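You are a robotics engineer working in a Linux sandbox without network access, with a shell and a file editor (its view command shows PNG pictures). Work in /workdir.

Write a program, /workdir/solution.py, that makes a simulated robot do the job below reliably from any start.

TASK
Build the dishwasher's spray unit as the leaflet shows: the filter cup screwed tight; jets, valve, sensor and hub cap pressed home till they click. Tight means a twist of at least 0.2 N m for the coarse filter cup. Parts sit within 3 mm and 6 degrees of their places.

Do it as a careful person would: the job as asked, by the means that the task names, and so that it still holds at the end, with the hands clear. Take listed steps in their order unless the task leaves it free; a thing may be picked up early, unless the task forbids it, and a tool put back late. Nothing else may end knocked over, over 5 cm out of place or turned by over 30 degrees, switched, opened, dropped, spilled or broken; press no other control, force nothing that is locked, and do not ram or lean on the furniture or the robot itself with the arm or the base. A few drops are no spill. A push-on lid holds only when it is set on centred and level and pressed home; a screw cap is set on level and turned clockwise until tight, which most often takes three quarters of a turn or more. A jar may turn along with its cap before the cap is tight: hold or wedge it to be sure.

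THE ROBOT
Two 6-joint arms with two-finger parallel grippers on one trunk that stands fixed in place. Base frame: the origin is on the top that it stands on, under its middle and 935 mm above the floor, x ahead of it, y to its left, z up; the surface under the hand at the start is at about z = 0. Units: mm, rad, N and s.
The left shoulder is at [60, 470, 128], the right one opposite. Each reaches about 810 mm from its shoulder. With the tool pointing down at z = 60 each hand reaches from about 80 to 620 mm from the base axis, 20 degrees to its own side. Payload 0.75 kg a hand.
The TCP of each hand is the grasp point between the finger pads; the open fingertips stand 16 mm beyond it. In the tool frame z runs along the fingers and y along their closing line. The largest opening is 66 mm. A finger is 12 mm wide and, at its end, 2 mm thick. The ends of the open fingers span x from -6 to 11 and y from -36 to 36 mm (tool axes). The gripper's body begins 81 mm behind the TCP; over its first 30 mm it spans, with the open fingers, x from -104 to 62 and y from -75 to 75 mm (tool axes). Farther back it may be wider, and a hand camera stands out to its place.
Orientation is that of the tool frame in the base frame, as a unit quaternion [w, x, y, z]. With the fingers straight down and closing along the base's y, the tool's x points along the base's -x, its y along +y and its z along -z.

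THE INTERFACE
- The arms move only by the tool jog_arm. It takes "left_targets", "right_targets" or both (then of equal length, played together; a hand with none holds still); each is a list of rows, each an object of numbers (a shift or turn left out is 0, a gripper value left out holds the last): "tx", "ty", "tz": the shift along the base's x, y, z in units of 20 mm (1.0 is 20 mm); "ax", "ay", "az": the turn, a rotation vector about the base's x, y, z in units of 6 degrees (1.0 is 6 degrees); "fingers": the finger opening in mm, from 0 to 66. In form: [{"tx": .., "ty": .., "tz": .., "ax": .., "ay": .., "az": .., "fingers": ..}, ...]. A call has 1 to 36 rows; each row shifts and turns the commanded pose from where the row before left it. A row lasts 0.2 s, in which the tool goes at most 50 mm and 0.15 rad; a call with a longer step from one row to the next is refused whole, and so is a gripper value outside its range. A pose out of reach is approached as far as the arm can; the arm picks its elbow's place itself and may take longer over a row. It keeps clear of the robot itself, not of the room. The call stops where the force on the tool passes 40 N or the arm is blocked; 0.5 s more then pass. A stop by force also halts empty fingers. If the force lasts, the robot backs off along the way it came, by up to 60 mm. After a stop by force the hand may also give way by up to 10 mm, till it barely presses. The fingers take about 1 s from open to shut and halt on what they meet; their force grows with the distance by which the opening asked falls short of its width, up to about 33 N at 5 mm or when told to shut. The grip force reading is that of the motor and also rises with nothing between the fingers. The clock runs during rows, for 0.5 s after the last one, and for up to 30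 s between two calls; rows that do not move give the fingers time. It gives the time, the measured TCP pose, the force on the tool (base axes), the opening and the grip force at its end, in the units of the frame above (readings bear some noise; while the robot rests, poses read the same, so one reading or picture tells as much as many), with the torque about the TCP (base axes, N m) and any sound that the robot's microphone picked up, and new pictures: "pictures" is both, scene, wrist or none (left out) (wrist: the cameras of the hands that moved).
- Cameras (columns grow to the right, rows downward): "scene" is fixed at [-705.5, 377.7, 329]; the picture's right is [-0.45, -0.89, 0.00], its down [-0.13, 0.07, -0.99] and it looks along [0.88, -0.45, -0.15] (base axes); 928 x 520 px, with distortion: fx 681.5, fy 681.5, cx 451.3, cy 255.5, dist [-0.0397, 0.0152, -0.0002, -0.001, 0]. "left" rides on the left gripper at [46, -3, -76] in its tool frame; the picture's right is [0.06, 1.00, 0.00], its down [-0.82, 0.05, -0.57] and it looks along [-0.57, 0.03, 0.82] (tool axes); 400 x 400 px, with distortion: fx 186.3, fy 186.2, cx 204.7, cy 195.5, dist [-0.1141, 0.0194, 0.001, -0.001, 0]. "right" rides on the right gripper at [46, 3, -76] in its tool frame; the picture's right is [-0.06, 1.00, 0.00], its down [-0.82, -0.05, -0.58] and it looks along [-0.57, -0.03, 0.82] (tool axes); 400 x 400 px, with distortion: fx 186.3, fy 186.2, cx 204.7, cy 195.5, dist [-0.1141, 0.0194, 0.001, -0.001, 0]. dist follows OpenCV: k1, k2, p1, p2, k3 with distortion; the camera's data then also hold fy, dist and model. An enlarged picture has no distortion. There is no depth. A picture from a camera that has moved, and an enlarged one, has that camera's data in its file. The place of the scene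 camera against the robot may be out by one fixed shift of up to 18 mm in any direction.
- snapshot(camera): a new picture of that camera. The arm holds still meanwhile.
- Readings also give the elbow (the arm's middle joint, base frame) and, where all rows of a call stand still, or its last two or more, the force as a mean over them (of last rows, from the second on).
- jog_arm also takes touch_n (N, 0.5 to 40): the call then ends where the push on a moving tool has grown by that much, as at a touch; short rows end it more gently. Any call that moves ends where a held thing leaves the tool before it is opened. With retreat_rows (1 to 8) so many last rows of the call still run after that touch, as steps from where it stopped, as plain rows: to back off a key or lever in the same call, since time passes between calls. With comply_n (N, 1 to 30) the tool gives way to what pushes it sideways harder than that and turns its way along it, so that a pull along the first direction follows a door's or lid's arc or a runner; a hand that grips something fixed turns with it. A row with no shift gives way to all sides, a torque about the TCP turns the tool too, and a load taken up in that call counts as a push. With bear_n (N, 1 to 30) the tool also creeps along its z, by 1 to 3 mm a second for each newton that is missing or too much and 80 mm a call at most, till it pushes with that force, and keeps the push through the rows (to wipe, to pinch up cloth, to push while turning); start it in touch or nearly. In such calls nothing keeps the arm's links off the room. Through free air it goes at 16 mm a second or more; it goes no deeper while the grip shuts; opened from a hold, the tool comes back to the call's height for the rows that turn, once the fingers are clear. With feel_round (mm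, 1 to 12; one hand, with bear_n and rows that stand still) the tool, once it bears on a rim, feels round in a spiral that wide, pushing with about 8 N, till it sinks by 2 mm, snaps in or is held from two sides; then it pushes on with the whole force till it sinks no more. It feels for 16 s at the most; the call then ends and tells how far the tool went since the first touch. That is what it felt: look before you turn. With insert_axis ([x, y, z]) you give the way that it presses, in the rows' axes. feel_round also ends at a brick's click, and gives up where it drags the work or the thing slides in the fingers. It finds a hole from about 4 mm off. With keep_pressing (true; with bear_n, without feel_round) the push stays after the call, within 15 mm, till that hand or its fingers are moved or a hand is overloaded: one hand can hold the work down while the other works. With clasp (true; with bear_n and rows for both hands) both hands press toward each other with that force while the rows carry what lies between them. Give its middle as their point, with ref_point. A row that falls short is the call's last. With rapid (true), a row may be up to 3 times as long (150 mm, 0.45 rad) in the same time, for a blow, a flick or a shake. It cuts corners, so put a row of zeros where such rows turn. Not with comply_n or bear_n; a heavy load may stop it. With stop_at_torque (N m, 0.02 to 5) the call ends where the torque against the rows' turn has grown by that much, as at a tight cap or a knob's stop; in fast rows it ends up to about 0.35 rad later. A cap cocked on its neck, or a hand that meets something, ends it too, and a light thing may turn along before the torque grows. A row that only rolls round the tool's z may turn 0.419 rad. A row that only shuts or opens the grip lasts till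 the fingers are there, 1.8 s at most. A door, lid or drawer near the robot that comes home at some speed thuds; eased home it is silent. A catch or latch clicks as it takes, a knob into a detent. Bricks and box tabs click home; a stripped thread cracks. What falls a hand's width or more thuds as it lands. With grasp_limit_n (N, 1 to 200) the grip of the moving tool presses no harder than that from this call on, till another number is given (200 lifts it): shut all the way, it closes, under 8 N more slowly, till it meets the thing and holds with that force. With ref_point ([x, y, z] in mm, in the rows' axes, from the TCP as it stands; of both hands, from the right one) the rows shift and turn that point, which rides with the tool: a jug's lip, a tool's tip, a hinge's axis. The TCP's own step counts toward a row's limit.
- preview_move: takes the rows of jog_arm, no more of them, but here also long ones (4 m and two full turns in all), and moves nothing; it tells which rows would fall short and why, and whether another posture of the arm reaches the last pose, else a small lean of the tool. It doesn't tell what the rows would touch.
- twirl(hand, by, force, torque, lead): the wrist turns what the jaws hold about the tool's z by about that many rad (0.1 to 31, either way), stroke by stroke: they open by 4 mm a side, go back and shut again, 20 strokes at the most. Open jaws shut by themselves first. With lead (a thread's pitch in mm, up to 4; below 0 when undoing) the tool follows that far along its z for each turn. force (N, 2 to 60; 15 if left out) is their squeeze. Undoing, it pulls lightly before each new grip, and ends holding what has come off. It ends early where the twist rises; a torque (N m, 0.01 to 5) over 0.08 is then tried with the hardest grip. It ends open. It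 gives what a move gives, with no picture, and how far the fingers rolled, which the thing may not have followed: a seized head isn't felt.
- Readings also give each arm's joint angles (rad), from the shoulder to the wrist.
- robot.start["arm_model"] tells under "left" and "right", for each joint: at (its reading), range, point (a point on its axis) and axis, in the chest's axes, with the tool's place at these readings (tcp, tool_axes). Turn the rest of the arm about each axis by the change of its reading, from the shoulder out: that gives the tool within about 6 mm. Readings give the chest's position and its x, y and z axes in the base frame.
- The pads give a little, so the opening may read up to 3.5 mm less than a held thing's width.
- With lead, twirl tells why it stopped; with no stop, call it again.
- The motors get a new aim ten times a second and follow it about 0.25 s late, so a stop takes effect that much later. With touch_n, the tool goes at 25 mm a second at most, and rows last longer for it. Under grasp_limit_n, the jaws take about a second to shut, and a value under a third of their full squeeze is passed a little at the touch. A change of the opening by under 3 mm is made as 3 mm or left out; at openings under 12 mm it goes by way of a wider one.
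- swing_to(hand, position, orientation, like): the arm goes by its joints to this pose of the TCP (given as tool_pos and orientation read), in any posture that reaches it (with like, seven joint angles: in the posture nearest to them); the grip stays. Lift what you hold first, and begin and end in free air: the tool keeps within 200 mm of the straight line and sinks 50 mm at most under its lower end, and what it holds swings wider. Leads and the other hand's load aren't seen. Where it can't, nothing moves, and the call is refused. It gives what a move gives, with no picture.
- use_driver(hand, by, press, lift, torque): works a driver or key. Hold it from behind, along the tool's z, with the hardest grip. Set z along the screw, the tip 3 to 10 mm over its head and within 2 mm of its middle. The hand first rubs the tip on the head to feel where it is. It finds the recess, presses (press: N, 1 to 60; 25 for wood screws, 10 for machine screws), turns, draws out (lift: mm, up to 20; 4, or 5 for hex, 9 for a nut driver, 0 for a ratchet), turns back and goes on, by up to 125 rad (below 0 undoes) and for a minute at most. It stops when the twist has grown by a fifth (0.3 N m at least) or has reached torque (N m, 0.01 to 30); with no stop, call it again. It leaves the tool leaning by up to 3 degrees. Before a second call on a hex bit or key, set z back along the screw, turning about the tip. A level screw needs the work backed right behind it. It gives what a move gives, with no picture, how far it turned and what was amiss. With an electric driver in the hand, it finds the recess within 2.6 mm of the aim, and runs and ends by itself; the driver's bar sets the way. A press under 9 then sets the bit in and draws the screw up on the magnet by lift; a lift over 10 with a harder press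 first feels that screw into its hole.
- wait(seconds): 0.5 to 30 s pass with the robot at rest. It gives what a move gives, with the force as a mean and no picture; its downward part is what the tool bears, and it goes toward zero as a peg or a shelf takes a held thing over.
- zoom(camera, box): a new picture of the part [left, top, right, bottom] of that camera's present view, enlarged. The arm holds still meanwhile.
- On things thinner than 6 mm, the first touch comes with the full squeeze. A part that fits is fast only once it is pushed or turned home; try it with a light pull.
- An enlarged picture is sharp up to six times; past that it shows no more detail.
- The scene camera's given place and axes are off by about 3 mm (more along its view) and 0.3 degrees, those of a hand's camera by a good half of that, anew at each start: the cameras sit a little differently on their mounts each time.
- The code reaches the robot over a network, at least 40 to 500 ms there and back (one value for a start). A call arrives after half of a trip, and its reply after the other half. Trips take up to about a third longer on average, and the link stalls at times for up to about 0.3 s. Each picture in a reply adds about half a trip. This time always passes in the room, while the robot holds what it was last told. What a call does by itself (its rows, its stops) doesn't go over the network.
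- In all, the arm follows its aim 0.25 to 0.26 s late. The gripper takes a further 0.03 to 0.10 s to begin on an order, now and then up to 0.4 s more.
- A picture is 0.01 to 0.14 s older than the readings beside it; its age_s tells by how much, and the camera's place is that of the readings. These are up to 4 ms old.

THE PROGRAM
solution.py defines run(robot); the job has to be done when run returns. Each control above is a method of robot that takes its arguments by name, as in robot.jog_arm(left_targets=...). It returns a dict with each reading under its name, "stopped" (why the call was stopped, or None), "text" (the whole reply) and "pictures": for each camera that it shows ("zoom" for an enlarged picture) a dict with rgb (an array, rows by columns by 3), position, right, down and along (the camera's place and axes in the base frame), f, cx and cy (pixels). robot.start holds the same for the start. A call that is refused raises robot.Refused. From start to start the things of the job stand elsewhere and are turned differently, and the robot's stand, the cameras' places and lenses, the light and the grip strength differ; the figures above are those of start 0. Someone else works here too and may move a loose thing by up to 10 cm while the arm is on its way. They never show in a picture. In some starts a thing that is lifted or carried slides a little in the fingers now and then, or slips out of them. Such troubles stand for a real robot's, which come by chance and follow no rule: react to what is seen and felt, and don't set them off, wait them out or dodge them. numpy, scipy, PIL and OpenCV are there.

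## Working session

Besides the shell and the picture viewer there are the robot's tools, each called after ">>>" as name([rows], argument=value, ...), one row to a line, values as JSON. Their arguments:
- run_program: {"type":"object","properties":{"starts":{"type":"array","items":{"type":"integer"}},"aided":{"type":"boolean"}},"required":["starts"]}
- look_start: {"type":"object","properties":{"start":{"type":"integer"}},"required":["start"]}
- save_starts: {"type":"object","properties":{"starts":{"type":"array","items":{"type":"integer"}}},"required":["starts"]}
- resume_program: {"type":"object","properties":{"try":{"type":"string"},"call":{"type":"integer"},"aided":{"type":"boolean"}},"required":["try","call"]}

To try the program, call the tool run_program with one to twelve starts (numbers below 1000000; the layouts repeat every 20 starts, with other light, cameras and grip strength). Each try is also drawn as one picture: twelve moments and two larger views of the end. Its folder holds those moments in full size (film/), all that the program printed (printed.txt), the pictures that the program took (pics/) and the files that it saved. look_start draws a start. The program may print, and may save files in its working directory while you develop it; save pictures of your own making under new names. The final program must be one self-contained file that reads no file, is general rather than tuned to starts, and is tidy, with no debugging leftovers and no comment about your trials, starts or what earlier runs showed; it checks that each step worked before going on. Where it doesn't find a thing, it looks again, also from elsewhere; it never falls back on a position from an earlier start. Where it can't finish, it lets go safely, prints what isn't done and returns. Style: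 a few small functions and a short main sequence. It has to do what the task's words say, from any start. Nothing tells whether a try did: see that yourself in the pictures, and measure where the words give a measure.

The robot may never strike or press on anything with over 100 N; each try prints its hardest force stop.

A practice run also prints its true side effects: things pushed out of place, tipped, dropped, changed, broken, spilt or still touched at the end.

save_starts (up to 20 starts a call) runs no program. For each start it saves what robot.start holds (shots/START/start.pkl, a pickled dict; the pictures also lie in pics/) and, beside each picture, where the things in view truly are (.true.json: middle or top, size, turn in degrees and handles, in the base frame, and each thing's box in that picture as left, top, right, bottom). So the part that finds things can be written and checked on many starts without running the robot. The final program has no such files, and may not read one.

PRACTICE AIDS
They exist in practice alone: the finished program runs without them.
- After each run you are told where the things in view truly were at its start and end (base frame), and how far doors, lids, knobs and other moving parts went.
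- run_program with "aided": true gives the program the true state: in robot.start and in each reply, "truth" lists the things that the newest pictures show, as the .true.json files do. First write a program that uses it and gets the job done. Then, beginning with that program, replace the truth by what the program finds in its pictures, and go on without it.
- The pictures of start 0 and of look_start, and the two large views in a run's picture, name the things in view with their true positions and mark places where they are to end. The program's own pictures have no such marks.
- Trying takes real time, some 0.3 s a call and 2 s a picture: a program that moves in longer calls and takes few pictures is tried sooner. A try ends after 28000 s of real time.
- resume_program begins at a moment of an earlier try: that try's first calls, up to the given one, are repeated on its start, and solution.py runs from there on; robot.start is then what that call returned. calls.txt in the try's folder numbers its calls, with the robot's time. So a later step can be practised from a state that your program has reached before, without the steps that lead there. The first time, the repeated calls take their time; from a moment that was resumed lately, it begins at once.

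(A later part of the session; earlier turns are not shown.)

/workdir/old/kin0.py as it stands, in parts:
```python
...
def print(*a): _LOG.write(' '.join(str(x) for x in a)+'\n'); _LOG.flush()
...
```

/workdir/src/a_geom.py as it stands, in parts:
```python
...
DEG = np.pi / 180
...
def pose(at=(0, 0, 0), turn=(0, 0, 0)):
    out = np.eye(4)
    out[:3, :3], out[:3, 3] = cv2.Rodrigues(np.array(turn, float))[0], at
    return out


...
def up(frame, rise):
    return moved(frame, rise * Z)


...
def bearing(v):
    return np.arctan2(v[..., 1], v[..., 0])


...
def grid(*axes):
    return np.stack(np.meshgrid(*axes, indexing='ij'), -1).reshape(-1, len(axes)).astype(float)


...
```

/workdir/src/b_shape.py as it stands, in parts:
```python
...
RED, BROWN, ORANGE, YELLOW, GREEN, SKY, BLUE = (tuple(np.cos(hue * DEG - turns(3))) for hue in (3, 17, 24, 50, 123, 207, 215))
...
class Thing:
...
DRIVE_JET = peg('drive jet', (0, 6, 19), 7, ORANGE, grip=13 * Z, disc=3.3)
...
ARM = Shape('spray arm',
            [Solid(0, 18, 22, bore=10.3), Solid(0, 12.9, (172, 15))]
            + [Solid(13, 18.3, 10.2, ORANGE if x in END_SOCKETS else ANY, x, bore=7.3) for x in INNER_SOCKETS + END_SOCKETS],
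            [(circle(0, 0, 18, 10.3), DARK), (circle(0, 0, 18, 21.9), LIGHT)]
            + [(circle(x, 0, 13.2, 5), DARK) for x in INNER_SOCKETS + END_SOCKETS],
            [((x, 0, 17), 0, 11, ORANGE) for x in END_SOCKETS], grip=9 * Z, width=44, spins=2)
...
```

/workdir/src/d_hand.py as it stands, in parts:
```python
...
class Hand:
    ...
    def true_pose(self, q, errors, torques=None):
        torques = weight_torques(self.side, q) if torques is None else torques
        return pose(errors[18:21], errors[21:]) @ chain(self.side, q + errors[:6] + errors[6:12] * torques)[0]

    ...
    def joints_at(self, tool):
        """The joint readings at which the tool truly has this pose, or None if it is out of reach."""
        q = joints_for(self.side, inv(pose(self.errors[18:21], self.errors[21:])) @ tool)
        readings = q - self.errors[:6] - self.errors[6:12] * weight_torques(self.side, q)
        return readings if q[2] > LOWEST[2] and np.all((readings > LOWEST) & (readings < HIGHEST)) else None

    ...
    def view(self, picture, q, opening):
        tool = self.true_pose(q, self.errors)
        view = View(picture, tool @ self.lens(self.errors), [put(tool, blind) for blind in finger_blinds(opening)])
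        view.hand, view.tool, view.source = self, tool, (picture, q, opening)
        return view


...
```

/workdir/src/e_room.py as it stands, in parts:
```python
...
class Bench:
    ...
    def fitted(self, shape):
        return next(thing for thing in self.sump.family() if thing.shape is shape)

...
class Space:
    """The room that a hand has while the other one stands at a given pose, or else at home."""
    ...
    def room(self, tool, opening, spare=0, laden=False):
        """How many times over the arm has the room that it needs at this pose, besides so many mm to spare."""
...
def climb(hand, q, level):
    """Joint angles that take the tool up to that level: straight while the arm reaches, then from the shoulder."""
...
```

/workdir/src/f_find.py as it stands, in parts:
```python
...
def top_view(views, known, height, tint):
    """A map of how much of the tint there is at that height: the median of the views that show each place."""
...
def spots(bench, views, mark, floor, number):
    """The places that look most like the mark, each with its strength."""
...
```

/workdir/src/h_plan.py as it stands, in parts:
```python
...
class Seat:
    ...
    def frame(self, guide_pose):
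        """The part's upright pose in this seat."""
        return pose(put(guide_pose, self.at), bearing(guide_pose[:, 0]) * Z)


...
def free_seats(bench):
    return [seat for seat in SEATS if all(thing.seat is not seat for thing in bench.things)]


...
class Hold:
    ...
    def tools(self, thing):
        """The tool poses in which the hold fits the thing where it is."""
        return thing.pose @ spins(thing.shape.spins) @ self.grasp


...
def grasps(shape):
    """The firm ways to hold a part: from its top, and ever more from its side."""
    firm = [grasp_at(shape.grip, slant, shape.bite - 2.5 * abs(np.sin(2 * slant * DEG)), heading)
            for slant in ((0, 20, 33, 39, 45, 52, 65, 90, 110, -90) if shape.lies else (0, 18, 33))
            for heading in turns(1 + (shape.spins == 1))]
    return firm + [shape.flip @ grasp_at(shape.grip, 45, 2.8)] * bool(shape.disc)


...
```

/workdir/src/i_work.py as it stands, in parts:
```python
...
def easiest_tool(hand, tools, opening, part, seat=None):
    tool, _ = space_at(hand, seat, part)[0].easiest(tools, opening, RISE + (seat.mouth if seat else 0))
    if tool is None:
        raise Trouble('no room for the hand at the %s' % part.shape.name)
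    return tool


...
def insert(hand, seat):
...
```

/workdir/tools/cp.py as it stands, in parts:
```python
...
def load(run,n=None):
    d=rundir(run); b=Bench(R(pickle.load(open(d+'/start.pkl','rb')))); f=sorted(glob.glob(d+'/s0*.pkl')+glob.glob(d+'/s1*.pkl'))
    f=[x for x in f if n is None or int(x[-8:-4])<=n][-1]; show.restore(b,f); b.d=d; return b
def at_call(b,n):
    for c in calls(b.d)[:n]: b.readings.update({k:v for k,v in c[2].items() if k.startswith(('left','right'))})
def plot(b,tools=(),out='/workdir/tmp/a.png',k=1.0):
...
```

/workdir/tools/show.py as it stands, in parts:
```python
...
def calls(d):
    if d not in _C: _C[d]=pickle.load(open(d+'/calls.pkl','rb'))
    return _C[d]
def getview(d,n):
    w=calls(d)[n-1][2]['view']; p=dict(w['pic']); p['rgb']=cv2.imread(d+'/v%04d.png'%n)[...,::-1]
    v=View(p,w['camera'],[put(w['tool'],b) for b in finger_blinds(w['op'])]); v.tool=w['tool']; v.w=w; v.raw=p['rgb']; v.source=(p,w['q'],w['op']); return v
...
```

View /workdir/tmp/a.png

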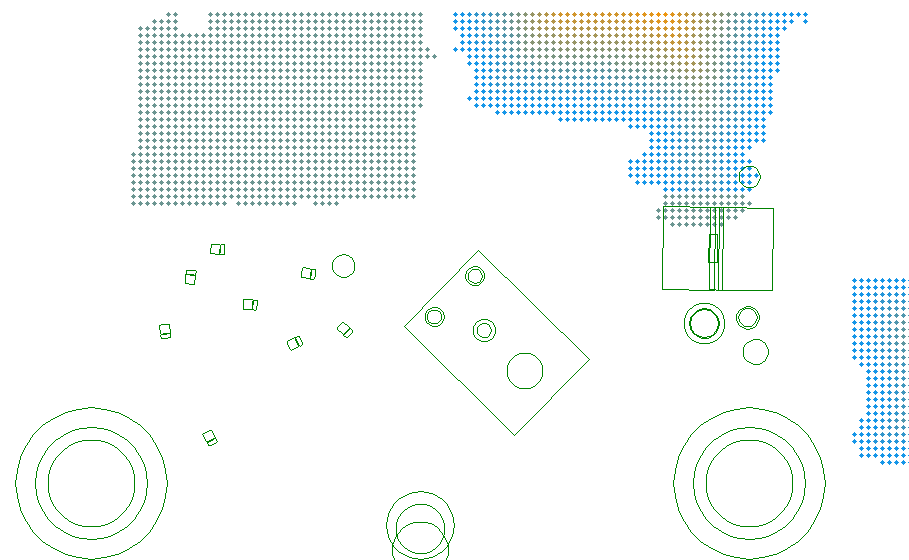

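```bash
cd /workdir && ./lg 025_start2 160 | grep -E "cand spray|found|sump" | head -20; python3 -c "
import cv2,numpy as np
cv2.imwrite('tmp/a.png',cv2.resize(np.vstack([cv2.imread('runs/025_start2/map0072.png'),cv2.imread('runs/025_start2/map0207.png')]),None,fx=1.7,fy=1.7))"
```

```text
 72 125.2 sump [ 279.3 -91.3 0. -0. -0. -134.8] [array([ 1.4, 0.5, -0.3, -5.1, -0.7, 4.3]), array([-1.5, 1. , -0.7, 2.1, 1.4, 0.9])]
 72 125.2 .cand spray arm 33.11 0.18 [320.9 428.5 9.2] True
 72 125.2 .cand spray arm 33.11 0.17 [325.6 429.2 9.1] True
 72 125.2 .cand spray arm 33.30 0.17 [467.9 411.7 9.1] True
 72 125.2 .cand spray arm 33.30 0.17 [467.8 411.3 9.1] True
 72 125.2 .cand spray arm 33.11 0.18 [320.9 428.5 9.2] True
 72 125.2 .cand spray arm 33.11 0.17 [325.6 429.2 9.1] True
 72 125.2 .cand spray arm 33.30 0.17 [467.9 411.7 9.1] True
 72 125.2 .cand spray arm 33.30 0.17 [467.8 411.3 9.1] True
 72 125.2 found 17 ['spray arm']
 104 227.9 see sump 0.81 231 [ 0.1 -2.6 -2.3 0.3 0. -0.2]
 105 227.9 close sump 0.66 50 [ 0.3 0.2 0.2 0. 0. -0. ]
 130 269.5 see sump 0.90 67 [-0.7 3.7 -0.1 0. 0. 0.3]
 131 269.5 close sump 0.93 78 [ 0.2 -0.1 0.2 0. 0. -0. ]
 160 317.4 see sump 0.85 184 [-0.2 -0.5 0.1 -0.2 -0. -0.1]
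 161 317.4 close sump 0.78 65 [-0.2 0.3 1.1 -0. 0. -0. ]
 207 389.9 .cand spray arm 20.47 0.26 [417.7 559.7 9.1] True
 207 389.9 .cand spray arm 20.47 0.26 [417.7 559.7 9.1] True
 207 389.9 .cand spray arm 22.91 0.24 [390.5 553.3 9.2] True
 207 389.9 .cand spray arm 22.91 0.24 [392. 560.6 9.1] True
```

View /workdir/tmp/a.png

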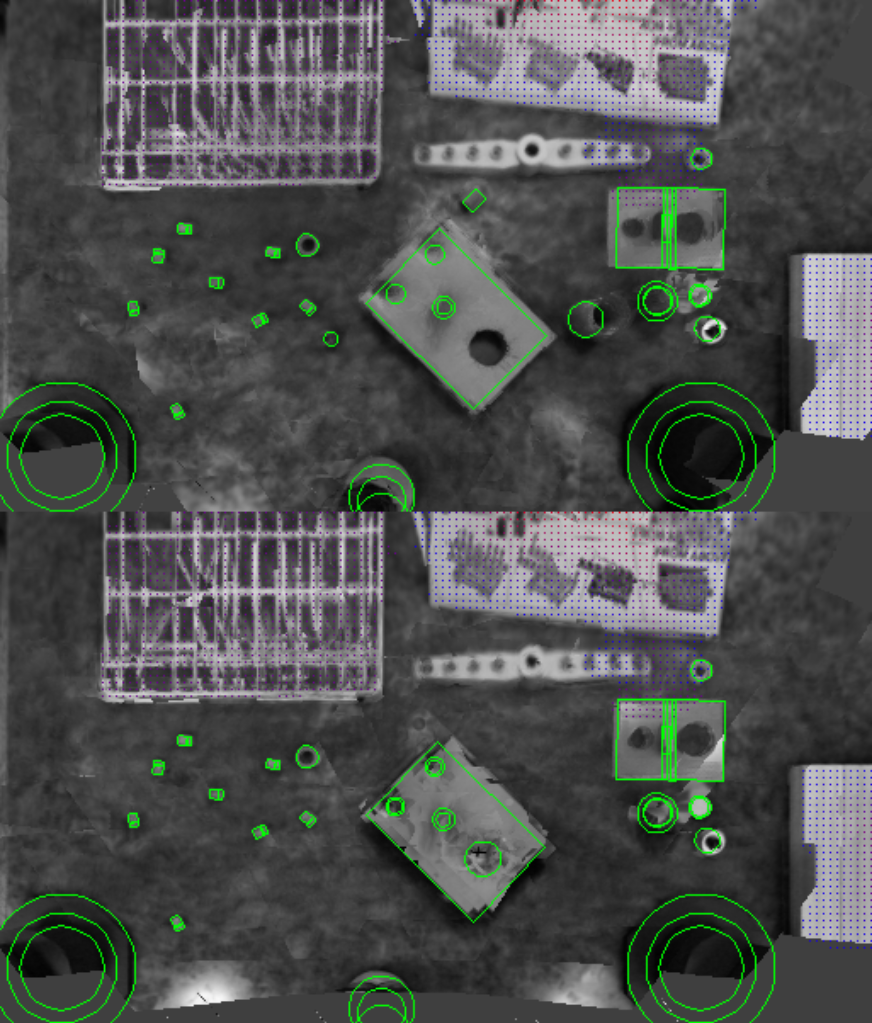

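```bash
cd /workdir && cat tools/find.py tools/data.py; cat >> tools/cp.py <<'EOF'
def views_of(b,lo,hi):
    out=[]
    for n in range(lo,hi+1):
        w=calls(b.d)[n-1][2].get('view')
        if w: out.append(next(h for h in b.hands if h.name==w['hand']).view(*getview(b.d,n).source))
    return out
EOF
python3 - <<'EOF'
import sys; sys.path.insert(0,'tools')
from cp import *
b=load('025_start2',72); V=views_of(b,1,72); b.loose=[]; b.clutter=grid([0],[0],[500])
for s,p in spots(b,V,ARM.marks[0],0,25): print('%.0f'%s,p[:2],end='; ')
t=top_view(V,b.things,17,ORANGE)
ims=[v.source[0]['rgb'][...,::-1] for v in V[8:12]]
a=cv2.resize(np.clip(t*3,0,255).astype(np.uint8)[::-1,::-1],None,fx=1.5,fy=1.5)
im=np.zeros((a.shape[0]+300,1200,3),np.uint8); im[:a.shape[0],:a.shape[1]]=a[...,None]; im[a.shape[0]:]=cv2.resize(np.hstack(ims),(1200,300))
cv2.imwrite('tmp/a.png',im)
EOF
```

```text
import sys; sys.path.insert(0,'/workdir/tools')
import show
L=[]; show.log=lambda *a: L.append(a)
from data import *
ims=[]
for d in [r for r in RUNS if len(sys.argv)<2 or r.split('start')[-1] in sys.argv[1:]]:
    b,S,V,Zm,tr=load(d,False); t=time.time(); S0=find_sump(b,V[:16]); t1=time.time()
    b,S,V,Zm,tr=load(d); L.clear(); b.sump=Thing(SUMP,S); find_parts(b,V,[ARM]); b.clutter=find_clutter(V,b.things); find_parts(b,V,KIT); P=b.loose; t2=time.time()
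    print(d[-7:],'sump',(gap(S,S0)[[0,1,5]]*(1,1,57)).round(),'%.0fs %.0fs'%(t1-t,t2-t1),len(P))
    pickle.dump(([(p.shape.name,p.pose) for p in P],b.clutter),open(d+'/parts.pkl','wb')); out=[]
    for sh in dict.fromkeys(KIT):
        o=sh.name.split()[-1 if sh not in(BEARING,THRUST,DRIVE_JET,WASH_JET) else 0]+':'
        for a in L:
            if a[1]==sh.name and a[5]:
                p=[p for p in P if p.shape is sh and norm(p.middle-a[4])<.01]; e=''
                if p:
                    c=put(p[0].pose,(sh.corners.min(0)+sh.corners.max(0))/2); m=[x for x in tr if sh.name in x['name'] and norm((x['centre']-c)[:2])<14]
                    if not m: e='?'
                    elif sh.lies:
                        dy=(bearing(p[0].axis)/DEG-m[0]['yaw']+90)%180-90; dt=np.arccos(p[0].axis[2])/DEG-m[0]['tilt']
                        e='T!' if abs(dt)>20 else 'y%d'%dy if sh.disc and m[0]['tilt'] and abs(dy)>10 else ''
                if p or a[3]>.4: o+=(' %d/%d%s' if p else ' (%d/%d%s)')%(a[2],a[3]*100,e)
        out.append(o)
    print('   ',' '.join(out),flush=True)
    im=cv2.cvtColor(np.clip(top_view(V,[],10,LIGHT),0,255).astype(np.uint8),cv2.COLOR_GRAY2BGR); px=lambda p: ((p[:,:2]-COUNTER[0,0,:2])/CELL).round().astype(np.int32)
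    u=px(b.clutter); im[u[:,0],u[:,1]]=np.c_[255-b.clutter[:,2]*.9,0*u[:,0],b.clutter[:,2]*.9]
    for p in b.things:
        for so in p.shape.solids: cv2.polylines(im,[cv2.convexHull(px(put(p.pose,so.corners()))[:,::-1].copy())],True,(0,255,0))
    cv2.imwrite(d+'/map.png',im[::-1,::-1])
import sys; sys.path.insert(0,'/workdir/tools')
from show import *
import json,time
RUNS=sorted(glob.glob('/workdir/runs/019_*')+glob.glob('/workdir/runs/020_*'),key=lambda d:int(d.split('start')[-1]))
class R:
    def __init__(s,start): s.start=start
def load(d,calibrated=True):
    S,cal,start=pickle.load(open(d+'/state.pkl','rb')); b=Bench(R(start)); H={h.name:h for h in b.hands}
    if calibrated:
        for h,(e,m) in zip(b.hands,cal): h.errors=e
    V=[]
    for n,c in enumerate(calls(d),1):
        if 'view' in c[2]:
            g=getview(d,n); v=H[g.w['hand']].view(*g.source); v.raw=g.raw; v.num=n; V.append(v)
    n=int(d.split('start')[-1])%20; tr={}
    for c in ('scene','left','right'):
        for t in json.load(open(f'/workdir/shots/{n}/pics/000_{c}.true.json'))['things']: tr[t['name'],tuple(t['centre'])]=t
    return b,S,[v for v in V if v.f<250],[v for v in V if v.f>250],list(tr.values())
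58 [357.5 155. ]; 47 [392.5 285. ]; 27 [500.  -62.5]; 26 [ 505. -380.]; 24 [140. 560.]; 24 [230. 560.]; 24 [540. 560.]; 24 [472.5 560. ]; 23 [260. 560.]; 23 [457.5 560. ]; 23 [497.5 560. ]; 23 [205. 560.]; 22 [285. 560.]; 22 [337.5 560. ]; 22 [182.5 560. ]; 21 [367.5 560. ]; 21 [397.5 560. ]; 21 [422.5 560. ]; 20 [310. 560.]; 20 [567.5 560. ]; 19 [650. 560.]; 19 [160. 560.]; 17 [615. 560.]; 14 [  97.5 -697.5]; 14 [ 115. -575.]; 
```

View /workdir/tmp/a.png

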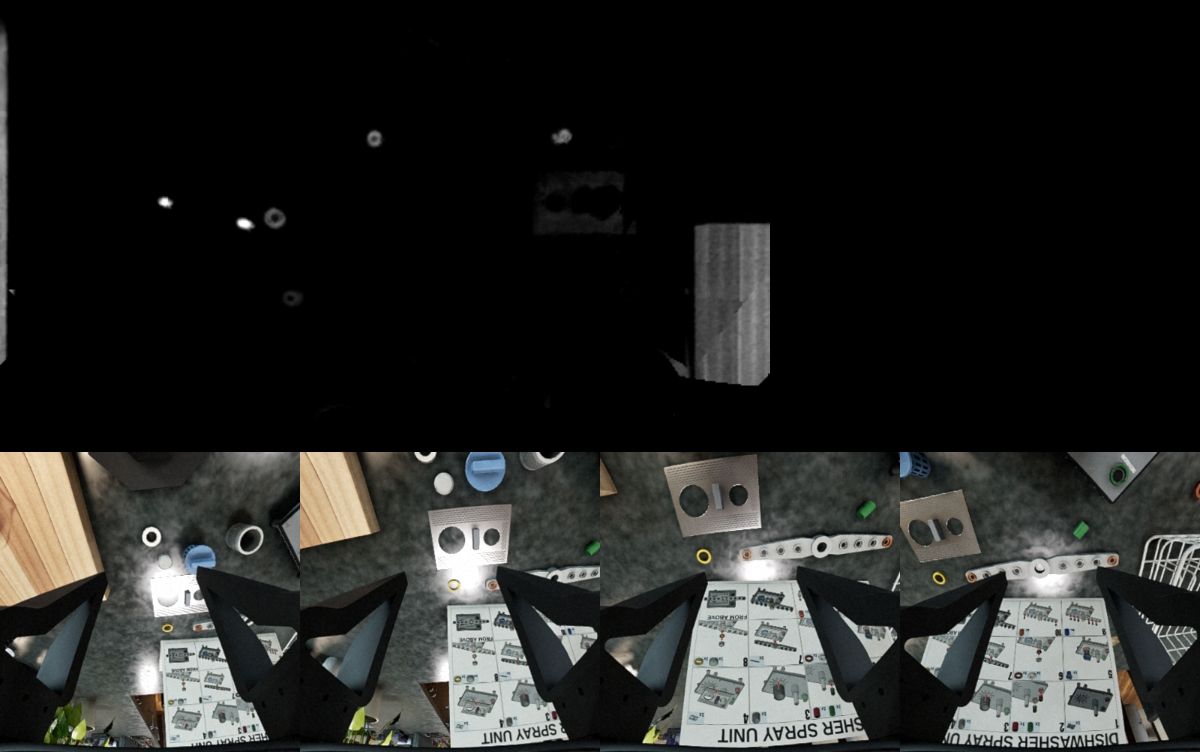

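```bash
cd /workdir && python3 - <<'EOF'
import sys; sys.path.insert(0,'tools')
from cp import *
b=load('025_start1',874); at_call(b,891); l,r=b.hands
print('sump',b.sump.at,bearing(b.sump.pose[:,0])/DEG)
part=b.loose[0]; G=grasps(DRIVE_JET)[3]; seat=[s for s in free_seats(b)][0]; print(seat.at)
g=Thing(DRIVE_JET,seat.frame(b.fitted(ARM).pose),seat=seat)
l.held,l.grasp=part,G
tool=easiest_tool(l,Hold(l,G).tools(g),25,part,seat); T=up(tool,35)
sp=Space(l,r.tool)
print([round(sp.room(l.true_pose(q,l.errors),12,-4,True),1) for q in climb(l,l.joints_at(T),300)])
print([round(sp.room(l.true_pose(q,l.errors),12,18,True),1) for q in climb(l,l.joints_at(T),300)])
plot(b,[(l,T),(r,r.tool),(l,l.tool)],k=.8)
EOF
./lg 025_start3 200 | sed -n '/^ *381 /,/^ *432 /p' | grep -v "\.cand"; ./lg 025_start3 200 | sed -n '/^ *539 /,/^ *640 /p' | grep -v "\.cand"
```

```text
sump [279.68 -59.78   0.  ] -177.60162441051247
(155, 0, 13)
[np.float64(2.6), np.float64(2.6), np.float64(2.6), np.float64(2.6), np.float64(2.6), np.float64(2.6)]
[np.float64(0.1), np.float64(0.1), np.float64(0.1), np.float64(0.1), np.float64(0.1), np.float64(0.1)]
 381 706.2 FITTED bearing ring True 0.89 221 [ 0.4 0.6 -0.6 0. 0. -0.2] guide 0.78 168 [0. 0.1 1. ]
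 381 706.2 === step cpu 67
 381 706.2 plan wash jet 12.91 (402,61,97) > Le90 > (200,135,29)
 384 715.4 see wash jet 0.65 144 [-0. -0. -0.1 0. -0. -0. ]
 389 724.1 at grasp [ 0.1 -0.6 0.6 -0. -0.3 -0.3]
 390 725.1 grip 17.80 33.10
 392 727.3 see wash jet 0.54 104 [ 0.1 0.7 -1. -0. 0.2 -0.4]
 392 727.3 in hand [0.2 0.7 1. 0.1 0.2 0.4]
 392 727.3 plan wash jet 0.22 Le90 > (200,135,29)
 394 731.1 see wash jet 0.56 103 [-0.2 -0.1 -0. 0.1 -0.3 0.2]
 394 731.1 in hand [ 0. -0.2 0. -0.3 -0.1 -0.2]
 396 736.0 set down [ 0.4 -0.5 0.7 -0. -0. -0. ]
 398 739.4 plan wash jet 3.40 (456,-34,175) > R65 > (425,-360,90)
 400 748.5 TROUBLE the right hand did not arrive
 405 757.8 === step cpu 69
 405 757.8 plan wash jet 3.40 (456,-34,175) > R65 > (425,-360,90)
 407 763.1 see wash jet 0.87 125 [-0. -0. -0.2 -0. -0. -0. ]
 407 763.1 disc wash jet [3.2] [] facing 0.63 
 412 771.2 at grasp [ 1.2 0.3 1.7 0. -0.2 -0.1]
 413 772.2 grip 12.60 32.80
 415 774.4 see wash jet 0.84 62 [-0.8 0.4 -1.6 -0. -0.1 0.1]
 415 774.4 in hand [ 1.4 0.2 1.1 -0. -0.1 -0.2]
 415 774.4 disc wash jet [3.2 3.8] [] facing 0.73 
 415 774.4 plan wash jet 0.83 R65 > (425,-360,90)
 417 779.9 see wash jet 0.80 62 [-0. 0. 0.1 -0.4 -0.1 -0.2]
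 417 779.9 in hand [-0. -0. -0.1 -0. -0.4 0.2]
 417 779.9 disc wash jet [3.2 3.8 3.8] [] facing 0.73 
 420 786.4 set down [ 0. -0.3 -0.3 -0.3 0.1 -0.1]
 422 789.8 plan spray arm 0.66 (494,-231,up) > R0 > seat0
 424 796.9 see spray arm 0.85 216 [-0. 0. -0.4 0. -0. 0. ]
 428 804.3 at grasp [-0.3 -0.5 0. -0.1 0.1 -0.1]
 429 805.8 grip 43.20 33.20
 430 807.3 * jog_arm stopped in row 6 (right hand): the held thing left the tool; the commanded pose is now the measured one stopped in row 6 (right hand): the held thing left the tool; the comman
 430 807.3 TROUBLE stopped in row 6 (right hand): the held thing left the tool; the commanded pose is now the measured one
 467 857.5 found 11 []
 467 857.5 === step cpu 75
 467 857.5 plan spray arm 0.67 (497,-232,up) > R0 > seat0
 469 864.6 see spray arm 0.80 220 [ 0. 0. -0.4 0.1 -0. 0. ]
 471 868.7 at grasp [-0.6 -0.2 0.4 0. -0. -0. ]
 472 870.2 grip 43.20 32.50
 474 872.4 see spray arm 0.74 231 [-0. 0.2 -0.3 0.1 -0.2 -0.1]
 474 872.4 in hand [-0.2 0. 0.3 0.2 -0.1 0.1]
 474 872.4 plan spray arm 0.32 R0 > seat0
 476 876.2 see spray arm 0.75 231 [ 0. 0. -0. -0. 0. -0.1]
 476 876.2 in hand [ 0. -0. 0. -0.1 -0. 0.1]
 477 876.2 see sump 0.54 69 [-0.1 0.2 0.3 -0. -0. -0.1]
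 478 876.2 close sump 0.00 0 [0. 0. 0. 0. 0. 0.]
 482 883.4 above [ 0. -0.1 -0.4 -0. -0.1 -0. ]
 483 886.7 lower 27.50 [ 0.2 0. 26.1 -0.2 0.2 -0.1] [1.8, 1.4, -0.3]
 484 890.1 down [ 0.4 -0.3 -0.7 -0.2 0. 0.1] [-1.4, -2.5, -2.5]
 487 893.5 FITTED spray arm True 0.76 207 [ 0.2 0.1 -1.3 -0.2 0.2 -0. ] guide 0.78 128 [-0.2 -0.7 0.2]
 487 893.5 === step cpu 76
 487 893.5 plan thrust ring 1.48 (313,-285,up) > R0 > seat0
 490 903.8 see thrust ring 0.82 366 [ 0. 0. 0.3 0. -0. 0. ]
 494 910.6 at grasp [-0.3 0.2 -0.4 0.1 -0. -0. ]
 495 911.6 grip 28.60 33.00
 497 914.0 see thrust ring 0.83 310 [ 0.5 0.5 0.5 0.3 -0.2 0. ]
 497 914.0 in hand [ 0.7 0.2 -0.5 -0. 0.3 -0. ]
 497 914.0 plan thrust ring 2.62 R0 > seat0
 499 921.3 see thrust ring 0.86 312 [-0. 0. 0. 0.3 -0.3 0.1]
 499 921.3 in hand [-0. 0. -0. 0.1 -0.4 -0.1]
 500 921.3 see sump 0.77 103 [ 0.4 -0.5 -0.4 -0.1 -0.1 0.2]
 501 921.3 close sump 0.52 91 [ 0. 0.5 0.2 0.1 -0.1 -0. ]
 504 927.2 above [ 0.2 0.2 0.7 0.1 -0.1 0.1]
 505 930.6 lower 9.50 [-0. 0.1 9.8 0.1 0. 0. ] [0.3, -0.2, -0.5]
 506 932.6 down [ 0.3 0.1 0.5 -0.1 -0.2 0.1] [-1.0, -0.6, -0.3]
 509 936.0 FITTED thrust ring True 0.87 268 [ 0.4 0.3 -0.3 0. 0. -0.1] guide 0.77 132 [-0.2 0.3 0.2]
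 509 936.0 === step cpu 78
 509 936.0 plan hub cap 0.47 (289,-387,up) > R0 > seat0
 511 941.3 see hub cap 0.91 240 [ 0. 0. -0.8 0.1 -0.1 0. ]
 513 945.1 at grasp [-0.1 0. 0. -0.1 0.3 0.3]
 514 946.1 grip 30.80 33.30
 516 948.3 see hub cap 0.89 175 [ 0.7 0.6 -0.2 0.2 -0.7 -0.1]
 516 948.3 in hand [-0.9 0.2 0.2 0.1 -0.8 0.1]
 516 948.3 plan hub cap 0.23 R1 > seat0
 518 952.1 see hub cap 0.88 173 [ 0. -0. 0. -0. -0.1 -0. ]
 518 952.1 in hand [ 0. -0. -0. 0.1 -0. 0. ]
 519 952.1 see sump 0.71 79 [-0.4 -0. -0.6 -0. -0. 0.1]
 520 952.1 close sump 0.45 39 [-0.1 0.5 0.2 0. 0. -0. ]
 525 960.9 above [ 0.1 0.6 -0.1 0.2 0. 0.1]
 526 963.2 lower 5.50 [ 0.1 -0.3 4.8 -0.2 -0. -0. ] [-1.2, -1.5, -2.2]
 527 964.5 push 3 [ 0.5 0.4 4.5 -0. -0.2 -0. ] [2.1, 3.1, 1.5] [0. 0. 0.] [-0.3, 0.7, -0.1]
 528 965.7 push 6 [-0.1 0.1 4.2 -0.1 0. -0. ] [-0.4, 0.0, 1.0] [0. 0. 0.] [0.0, 0.8, 1.0]
 529 966.9 push 9 [-0.1 -0.3 1.2 -0.1 0. -0.1] [0.8, -0.1, 1.4] [0. 0. 0.] [-0.3, -0.5, -1.3]
 530 968.1 push 9 [-0.1 -0.3 1.1 -0.2 0.1 -0.1] [0.7, -1.3, 4.9] [0. 0. 0.] [-0.7, 0.0, 0.2]
 531 969.3 push 12 [-0.1 -0.2 1. 0.1 -0.1 -0.1] [1.4, -0.3, 10.7] [0. 0. 0.] [-0.5, -0.7, 0.4]
 532 970.5 push 15 [-0.2 -0.3 1. 0.1 -0.1 -0.1] [-0.5, -1.5, 12.0] [0. 0. 0.] [-0.1, 0.3, 0.4]
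 533 971.7 push 18 [-0.2 -0.3 0.9 0. -0. -0.1] [-1.1, -1.3, 15.2] [0. 0. 0.] [0.6, 1.0, 0.1]
 534 972.9 push 21 [-0.2 -0.4 0.9 0. 0. -0.1] [0.9, -0.3, 17.4] [0. 0. 0.] [-0.1, -0.1, 0.2]
 535 974.1 * jog_arm heard: snap
 535 974.1 push 24 [ 0.2 0. -0.1 0. -0. -0.1] [0.6, 0.4, 19.9] [ 0. -0.1 -0. ] [-0.4, -0.6, 0.3]
 539 978.7 FITTED hub cap True 0.77 240 [-0.1 0.2 -1.1 0.2 0. -0.2] guide 0.76 31 [0. 0.2 0.9]
 539 978.7 === step cpu 80
 539 978.7 plan wash jet 11.13 (425,-360,89) > R90 > (110,-135,-30) > R52 > seat-120
 541 993.4 see wash jet 0.83 124 [ 0. 0. 0.1 -0. 0. 0. ]
 546 1001.9 at grasp [-1.1 -0.5 -0.3 -0.1 0.3 -0.1]
 547 1002.9 grip 12.40 32.90
 549 1005.4 see wash jet 0.86 60 [ 0.2 0.4 0.2 -1.1 0.1 -0.3]
 549 1005.4 in hand [ 0.4 0.2 -0.2 0.1 -1.1 0.3]
 549 1005.4 plan wash jet 10.68 R91 > (110,-135,-30) > R52 > seat-120
 552 1021.9 see wash jet 0.78 59 [0. 0. 0. 0.3 0.6 0.1]
 552 1021.9 in hand [ 0. -0. -0. -0. -0.6 -0.1]
 554 1027.0 set down [-0.3 0.2 -0.6 0.1 -0. -0.1]
 556 1030.4 plan wash jet 3.37 (109,-134,-30) > R52 > seat-120
 558 1034.9 see wash jet 0.76 128 [ 0. 0. -0.5 -0. -0. -0. ]
 558 1034.9 disc wash jet [3.2 3.8 3.8 2.7] [] facing 0.73 
 562 1041.7 at grasp [-0.7 -0.4 0.3 -0.1 0.1 0.1]
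 563 1042.9 grip 12.40 33.40
 565 1045.1 see wash jet 0.67 60 [-0.3 0.1 -0.4 -0.8 -1. -0.5]
 565 1045.1 in hand [-0. 0.1 0.5 0.2 1.3 0.6]
 565 1045.1 disc wash jet [3.2 3.8 3.8 2.7 3.2] [] facing 0.89 
 565 1045.1 plan wash jet 1.98 R51 > seat-120
 568 1056.6 see spray arm 0.65 193 [ 0.9 -1.1 -1.6 -0.3 -0.4 -0. ]
 569 1056.6 close spray arm 0.87 187 [0.1 0.4 1.3 0. 0. 0. ]
 574 1065.9 prop left [-0.8 0.5 -1.1 0.1 0.2 0. ]
 576 1069.5 see wash jet 0.65 59 [-0. -0. -0.1 0. 0.3 -0. ]
 576 1069.5 in hand [-0.1 -0. 0.1 0.1 0.2 0.2]
 576 1069.5 disc wash jet [3.2 3.8 3.8 2.7 3.2 4. ] [] facing 0.89 
 577 1069.5 see spray arm 0.64 180 [ 0.3 0.5 -1.1 -0.1 0.2 -0.3]
 578 1069.5 close spray arm 0.86 222 [ 0.4 -0. 0. -0. -0. -0. ]
 580 1073.9 above [-0.2 -0. 0.6 0.1 -0. 0.1]
 581 1076.5 lower 2.30 [ 0.4 0.1 1.7 -0.1 -0.1 -0.1] [-1.0, -0.6, -0.9]
 582 1077.7 push 3 [ 0.7 -0.2 1.3 -0.1 -0.1 -0.1] [-1.3, -0.5, 0.1] [-0. -0.3 -1.9] [1.2, -1.8, 0.1]
 583 1078.9 push 6 [ 0.5 0.3 1.1 -0.1 -0.3 -0.1] [4.9, 0.0, 7.2] [-0. -0.4 -2.1] [2.0, -5.9, 6.5]
 584 1080.2 push 9 [ 0.6 0.4 1.1 0. -0.3 -0.1] [1.4, 2.5, 9.2] [-0.2 -0.4 -2. ] [1.1, -3.7, 6.1]
 585 1081.4 push 12 [ 0.8 0.6 0.6 -0.1 -0.4 -0.1] [0.2, -0.2, 12.6] [-0.3 -0.5 -2.1] [2.4, -6.7, 11.1]
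 586 1082.6 * jog_arm heard: snap
 586 1082.6 push 15 [ 0.6 0.5 -0.5 -0.3 -0.5 -0. ] [1.4, 0.0, 15.9] [-1. -0.4 -1.9] [2.6, -6.1, 11.7]
 590 1087.2 FITTED wash jet True 0.85 93 [ 0.3 -0.3 -0.2 0.7 -0. 0. ] guide 0.74 120 [ 0.3 -0.1 -1. ]
 590 1087.2 === step cpu 96
 590 1087.2 plan wash jet 3.29 (353,158,-116) > L45 > seat120
 592 1099.9 * jog_arm heard: pop
 593 1099.9 see wash jet 0.75 127 [-0. -0. -0.4 -0. 0. -0. ]
 593 1099.9 disc wash jet [2.4] [] facing 0.80 
 596 1105.1 at grasp [-0.1 -0.2 -0. -0.1 -0.2 0. ]
 597 1106.3 grip 12.40 32.70
 599 1108.5 see wash jet 0.61 58 [-0.1 0.6 -0.1 -1.6 0.9 0. ]
 599 1108.5 in hand [-0.3 0.4 0.4 0. 1.9 -0. ]
 599 1108.5 disc wash jet [2.4 2.6] [] facing 0.95 
 599 1108.5 plan wash jet 1.61 L43 > seat120
 602 1115.5 see spray arm 0.38 148 [-6.5 6.7 1.3 -3. -1.8 -0.6]
 603 1115.5 close spray arm 0.27 182 [-0.9 1.2 1.1 -0.1 -0. -0. ]
 607 1123.7 prop right [ 0.7 -0.2 -1.2 -0.1 0.1 -0.1]
 609 1130.3 see wash jet 0.64 57 [-0. 0. 0.2 0.2 1. -0. ]
 609 1130.3 in hand [ 0.1 0. -0.2 0. -1. 0. ]
 609 1130.3 disc wash jet [2.4 2.6 3.3] [] facing 0.95 
 610 1130.3 see spray arm 0.21 150 [-0.5 2.7 -1.6 0.7 0.9 0.7]
 610 1130.3 TROUBLE the spray arm is not where it was
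 616 1150.4 set down [ 0.3 -0.3 0.1 -0.2 -0.1 -0.1]
 619 1158.2 === step cpu 99
 619 1158.2 plan wash jet 3.29 (353,156,-120) > L52 > seat120
 621 1162.8 see wash jet 0.77 128 [-0. -0. -0.5 -0. 0. -0. ]
 621 1162.8 disc wash jet [2.4 2.6 3.3 2.4] [] facing 0.77 
 624 1168.1 at grasp [-0. 0.6 -0.4 -0.3 -0.4 0.2]
 625 1169.3 grip 12.60 33.30
 627 1171.7 see wash jet 0.62 61 [-0.2 0.3 0.4 -0.3 0.4 -0.6]
 627 1171.7 in hand [-0.4 0.4 -0.2 0.2 0.5 0.6]
 627 1171.7 disc wash jet [2.4 2.6 3.3 2.4 2.7] [] facing 0.89 
 627 1171.7 plan wash jet 1.98 L52 > seat120
 630 1178.4 see spray arm 0.40 147 [-6.5 6.8 1.3 -2.8 -1.6 -0.2]
 631 1178.4 close spray arm 0.21 179 [-0.1 0.7 0.5 -0. -0. 0. ]
 634 1185.5 prop right [ 0.4 0.2 -1. -0.2 0.3 -0.1]
 636 1192.0 see wash jet 0.69 67 [-1.6 0.2 -1.2 -1.4 -3.9 0.1]
 636 1192.0 in hand [-0.5 -0. 1.9 -0.4 17.8 -0.7]
 636 1192.0 disc wash jet [2.4 2.6 3.3 2.4 2.7 2. ] [] facing 1.00 
 637 1192.0 see spray arm 0.28 135 [-1.1 1.4 -1.3 1.4 0.9 0.5]
 637 1192.0 TROUBLE the spray arm is not where it was
 643 1213.2 set down [-0.6 -1.3 4.5 -0.3 -0.8 0.2]
 646 1221.6 === step cpu 102
 646 1221.6 plan wash jet 3.29 (351,157,-120) > L52 > seat120
 648 1226.3 see wash jet 0.76 128 [-0. -0. -0.5 -0. 0. -0. ]
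 648 1226.3 disc wash jet [2.4 2.6 3.3 2.4 2.7 2. 2.4] [] facing 0.76 
 652 1232.9 at grasp [-0.4 0.1 -0.7 0.1 -0.1 -0.2]
 653 1233.9 grip 12.60 33.00
 655 1236.3 see wash jet 0.63 62 [-0. 0.5 0.5 -0.6 0.7 -0.8]
 655 1236.3 in hand [-0.6 0.3 -0.2 0.3 0.8 0.8]
 655 1236.3 disc wash jet [2.4 2.6 3.3 2.4 2.7 2. 2.4 2.7] [] facing 0.90 
 655 1236.3 plan wash jet 1.97 L51 > seat120
 658 1243.1 see spray arm 0.41 144 [-4.7 7. 1.1 -3.7 -2.5 -0.2]
 659 1243.1 close spray arm 0.17 173 [-0.4 0.3 -0. -0. -0. -0. ]
 663 1251.7 prop right [ 0.4 0. -1.1 -0.2 0.1 0. ]
 665 1258.5 see wash jet 0.68 68 [-0.3 -0. -1.3 -2.5 -9.7 0.1]
 665 1258.5 in hand [-0.5 0.1 1.8 -0.5 16.8 -0.9]
 665 1258.5 disc wash jet [2.4 2.6 3.3 2.4 2.7 2. 2.4 2.7 1.8] [] facing 0.99 
 666 1258.5 see spray arm 0.23 130 [-0.3 2.6 -1.2 0.9 0.7 0.8]
 666 1258.5 TROUBLE the spray arm is not where it was
 666 1258.5 END real 1231 cpu 105
 539 978.7 FITTED hub cap True 0.77 240 [-0.1 0.2 -1.1 0.2 0. -0.2] guide 0.76 31 [0. 0.2 0.9]
 539 978.7 === step cpu 80
 539 978.7 plan wash jet 11.13 (425,-360,89) > R90 > (110,-135,-30) > R52 > seat-120
 541 993.4 see wash jet 0.83 124 [ 0. 0. 0.1 -0. 0. 0. ]
 546 1001.9 at grasp [-1.1 -0.5 -0.3 -0.1 0.3 -0.1]
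 547 1002.9 grip 12.40 32.90
 549 1005.4 see wash jet 0.86 60 [ 0.2 0.4 0.2 -1.1 0.1 -0.3]
 549 1005.4 in hand [ 0.4 0.2 -0.2 0.1 -1.1 0.3]
 549 1005.4 plan wash jet 10.68 R91 > (110,-135,-30) > R52 > seat-120
 552 1021.9 see wash jet 0.78 59 [0. 0. 0. 0.3 0.6 0.1]
 552 1021.9 in hand [ 0. -0. -0. -0. -0.6 -0.1]
 554 1027.0 set down [-0.3 0.2 -0.6 0.1 -0. -0.1]
 556 1030.4 plan wash jet 3.37 (109,-134,-30) > R52 > seat-120
 558 1034.9 see wash jet 0.76 128 [ 0. 0. -0.5 -0. -0. -0. ]
 558 1034.9 disc wash jet [3.2 3.8 3.8 2.7] [] facing 0.73 
 562 1041.7 at grasp [-0.7 -0.4 0.3 -0.1 0.1 0.1]
 563 1042.9 grip 12.40 33.40
 565 1045.1 see wash jet 0.67 60 [-0.3 0.1 -0.4 -0.8 -1. -0.5]
 565 1045.1 in hand [-0. 0.1 0.5 0.2 1.3 0.6]
 565 1045.1 disc wash jet [3.2 3.8 3.8 2.7 3.2] [] facing 0.89 
 565 1045.1 plan wash jet 1.98 R51 > seat-120
 568 1056.6 see spray arm 0.65 193 [ 0.9 -1.1 -1.6 -0.3 -0.4 -0. ]
 569 1056.6 close spray arm 0.87 187 [0.1 0.4 1.3 0. 0. 0. ]
 574 1065.9 prop left [-0.8 0.5 -1.1 0.1 0.2 0. ]
 576 1069.5 see wash jet 0.65 59 [-0. -0. -0.1 0. 0.3 -0. ]
 576 1069.5 in hand [-0.1 -0. 0.1 0.1 0.2 0.2]
 576 1069.5 disc wash jet [3.2 3.8 3.8 2.7 3.2 4. ] [] facing 0.89 
 577 1069.5 see spray arm 0.64 180 [ 0.3 0.5 -1.1 -0.1 0.2 -0.3]
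 578 1069.5 close spray arm 0.86 222 [ 0.4 -0. 0. -0. -0. -0. ]
 580 1073.9 above [-0.2 -0. 0.6 0.1 -0. 0.1]
 581 1076.5 lower 2.30 [ 0.4 0.1 1.7 -0.1 -0.1 -0.1] [-1.0, -0.6, -0.9]
 582 1077.7 push 3 [ 0.7 -0.2 1.3 -0.1 -0.1 -0.1] [-1.3, -0.5, 0.1] [-0. -0.3 -1.9] [1.2, -1.8, 0.1]
 583 1078.9 push 6 [ 0.5 0.3 1.1 -0.1 -0.3 -0.1] [4.9, 0.0, 7.2] [-0. -0.4 -2.1] [2.0, -5.9, 6.5]
 584 1080.2 push 9 [ 0.6 0.4 1.1 0. -0.3 -0.1] [1.4, 2.5, 9.2] [-0.2 -0.4 -2. ] [1.1, -3.7, 6.1]
 585 1081.4 push 12 [ 0.8 0.6 0.6 -0.1 -0.4 -0.1] [0.2, -0.2, 12.6] [-0.3 -0.5 -2.1] [2.4, -6.7, 11.1]
 586 1082.6 * jog_arm heard: snap
 586 1082.6 push 15 [ 0.6 0.5 -0.5 -0.3 -0.5 -0. ] [1.4, 0.0, 15.9] [-1. -0.4 -1.9] [2.6, -6.1, 11.7]
 590 1087.2 FITTED wash jet True 0.85 93 [ 0.3 -0.3 -0.2 0.7 -0. 0. ] guide 0.74 120 [ 0.3 -0.1 -1. ]
 590 1087.2 === step cpu 96
 590 1087.2 plan wash jet 3.29 (353,158,-116) > L45 > seat120
 592 1099.9 * jog_arm heard: pop
 593 1099.9 see wash jet 0.75 127 [-0. -0. -0.4 -0. 0. -0. ]
 593 1099.9 disc wash jet [2.4] [] facing 0.80 
 596 1105.1 at grasp [-0.1 -0.2 -0. -0.1 -0.2 0. ]
 597 1106.3 grip 12.40 32.70
 599 1108.5 see wash jet 0.61 58 [-0.1 0.6 -0.1 -1.6 0.9 0. ]
 599 1108.5 in hand [-0.3 0.4 0.4 0. 1.9 -0. ]
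 599 1108.5 disc wash jet [2.4 2.6] [] facing 0.95 
 599 1108.5 plan wash jet 1.61 L43 > seat120
 602 1115.5 see spray arm 0.38 148 [-6.5 6.7 1.3 -3. -1.8 -0.6]
 603 1115.5 close spray arm 0.27 182 [-0.9 1.2 1.1 -0.1 -0. -0. ]
 607 1123.7 prop right [ 0.7 -0.2 -1.2 -0.1 0.1 -0.1]
 609 1130.3 see wash jet 0.64 57 [-0. 0. 0.2 0.2 1. -0. ]
 609 1130.3 in hand [ 0.1 0. -0.2 0. -1. 0. ]
 609 1130.3 disc wash jet [2.4 2.6 3.3] [] facing 0.95 
 610 1130.3 see spray arm 0.21 150 [-0.5 2.7 -1.6 0.7 0.9 0.7]
 610 1130.3 TROUBLE the spray arm is not where it was
 616 1150.4 set down [ 0.3 -0.3 0.1 -0.2 -0.1 -0.1]
 619 1158.2 === step cpu 99
 619 1158.2 plan wash jet 3.29 (353,156,-120) > L52 > seat120
 621 1162.8 see wash jet 0.77 128 [-0. -0. -0.5 -0. 0. -0. ]
 621 1162.8 disc wash jet [2.4 2.6 3.3 2.4] [] facing 0.77 
 624 1168.1 at grasp [-0. 0.6 -0.4 -0.3 -0.4 0.2]
 625 1169.3 grip 12.60 33.30
 627 1171.7 see wash jet 0.62 61 [-0.2 0.3 0.4 -0.3 0.4 -0.6]
 627 1171.7 in hand [-0.4 0.4 -0.2 0.2 0.5 0.6]
 627 1171.7 disc wash jet [2.4 2.6 3.3 2.4 2.7] [] facing 0.89 
 627 1171.7 plan wash jet 1.98 L52 > seat120
 630 1178.4 see spray arm 0.40 147 [-6.5 6.8 1.3 -2.8 -1.6 -0.2]
 631 1178.4 close spray arm 0.21 179 [-0.1 0.7 0.5 -0. -0. 0. ]
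 634 1185.5 prop right [ 0.4 0.2 -1. -0.2 0.3 -0.1]
 636 1192.0 see wash jet 0.69 67 [-1.6 0.2 -1.2 -1.4 -3.9 0.1]
 636 1192.0 in hand [-0.5 -0. 1.9 -0.4 17.8 -0.7]
 636 1192.0 disc wash jet [2.4 2.6 3.3 2.4 2.7 2. ] [] facing 1.00 
 637 1192.0 see spray arm 0.28 135 [-1.1 1.4 -1.3 1.4 0.9 0.5]
 637 1192.0 TROUBLE the spray arm is not where it was
 643 1213.2 set down [-0.6 -1.3 4.5 -0.3 -0.8 0.2]
 646 1221.6 === step cpu 102
 646 1221.6 plan wash jet 3.29 (351,157,-120) > L52 > seat120
 648 1226.3 see wash jet 0.76 128 [-0. -0. -0.5 -0. 0. -0. ]
 648 1226.3 disc wash jet [2.4 2.6 3.3 2.4 2.7 2. 2.4] [] facing 0.76 
 652 1232.9 at grasp [-0.4 0.1 -0.7 0.1 -0.1 -0.2]
 653 1233.9 grip 12.60 33.00
 655 1236.3 see wash jet 0.63 62 [-0. 0.5 0.5 -0.6 0.7 -0.8]
 655 1236.3 in hand [-0.6 0.3 -0.2 0.3 0.8 0.8]
 655 1236.3 disc wash jet [2.4 2.6 3.3 2.4 2.7 2. 2.4 2.7] [] facing 0.90 
 655 1236.3 plan wash jet 1.97 L51 > seat120
 658 1243.1 see spray arm 0.41 144 [-4.7 7. 1.1 -3.7 -2.5 -0.2]
 659 1243.1 close spray arm 0.17 173 [-0.4 0.3 -0. -0. -0. -0. ]
 663 1251.7 prop right [ 0.4 0. -1.1 -0.2 0.1 0. ]
 665 1258.5 see wash jet 0.68 68 [-0.3 -0. -1.3 -2.5 -9.7 0.1]
 665 1258.5 in hand [-0.5 0.1 1.8 -0.5 16.8 -0.9]
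 665 1258.5 disc wash jet [2.4 2.6 3.3 2.4 2.7 2. 2.4 2.7 1.8] [] facing 0.99 
 666 1258.5 see spray arm 0.23 130 [-0.3 2.6 -1.2 0.9 0.7 0.8]
 666 1258.5 TROUBLE the spray arm is not where it was
 666 1258.5 END real 1231 cpu 105
```

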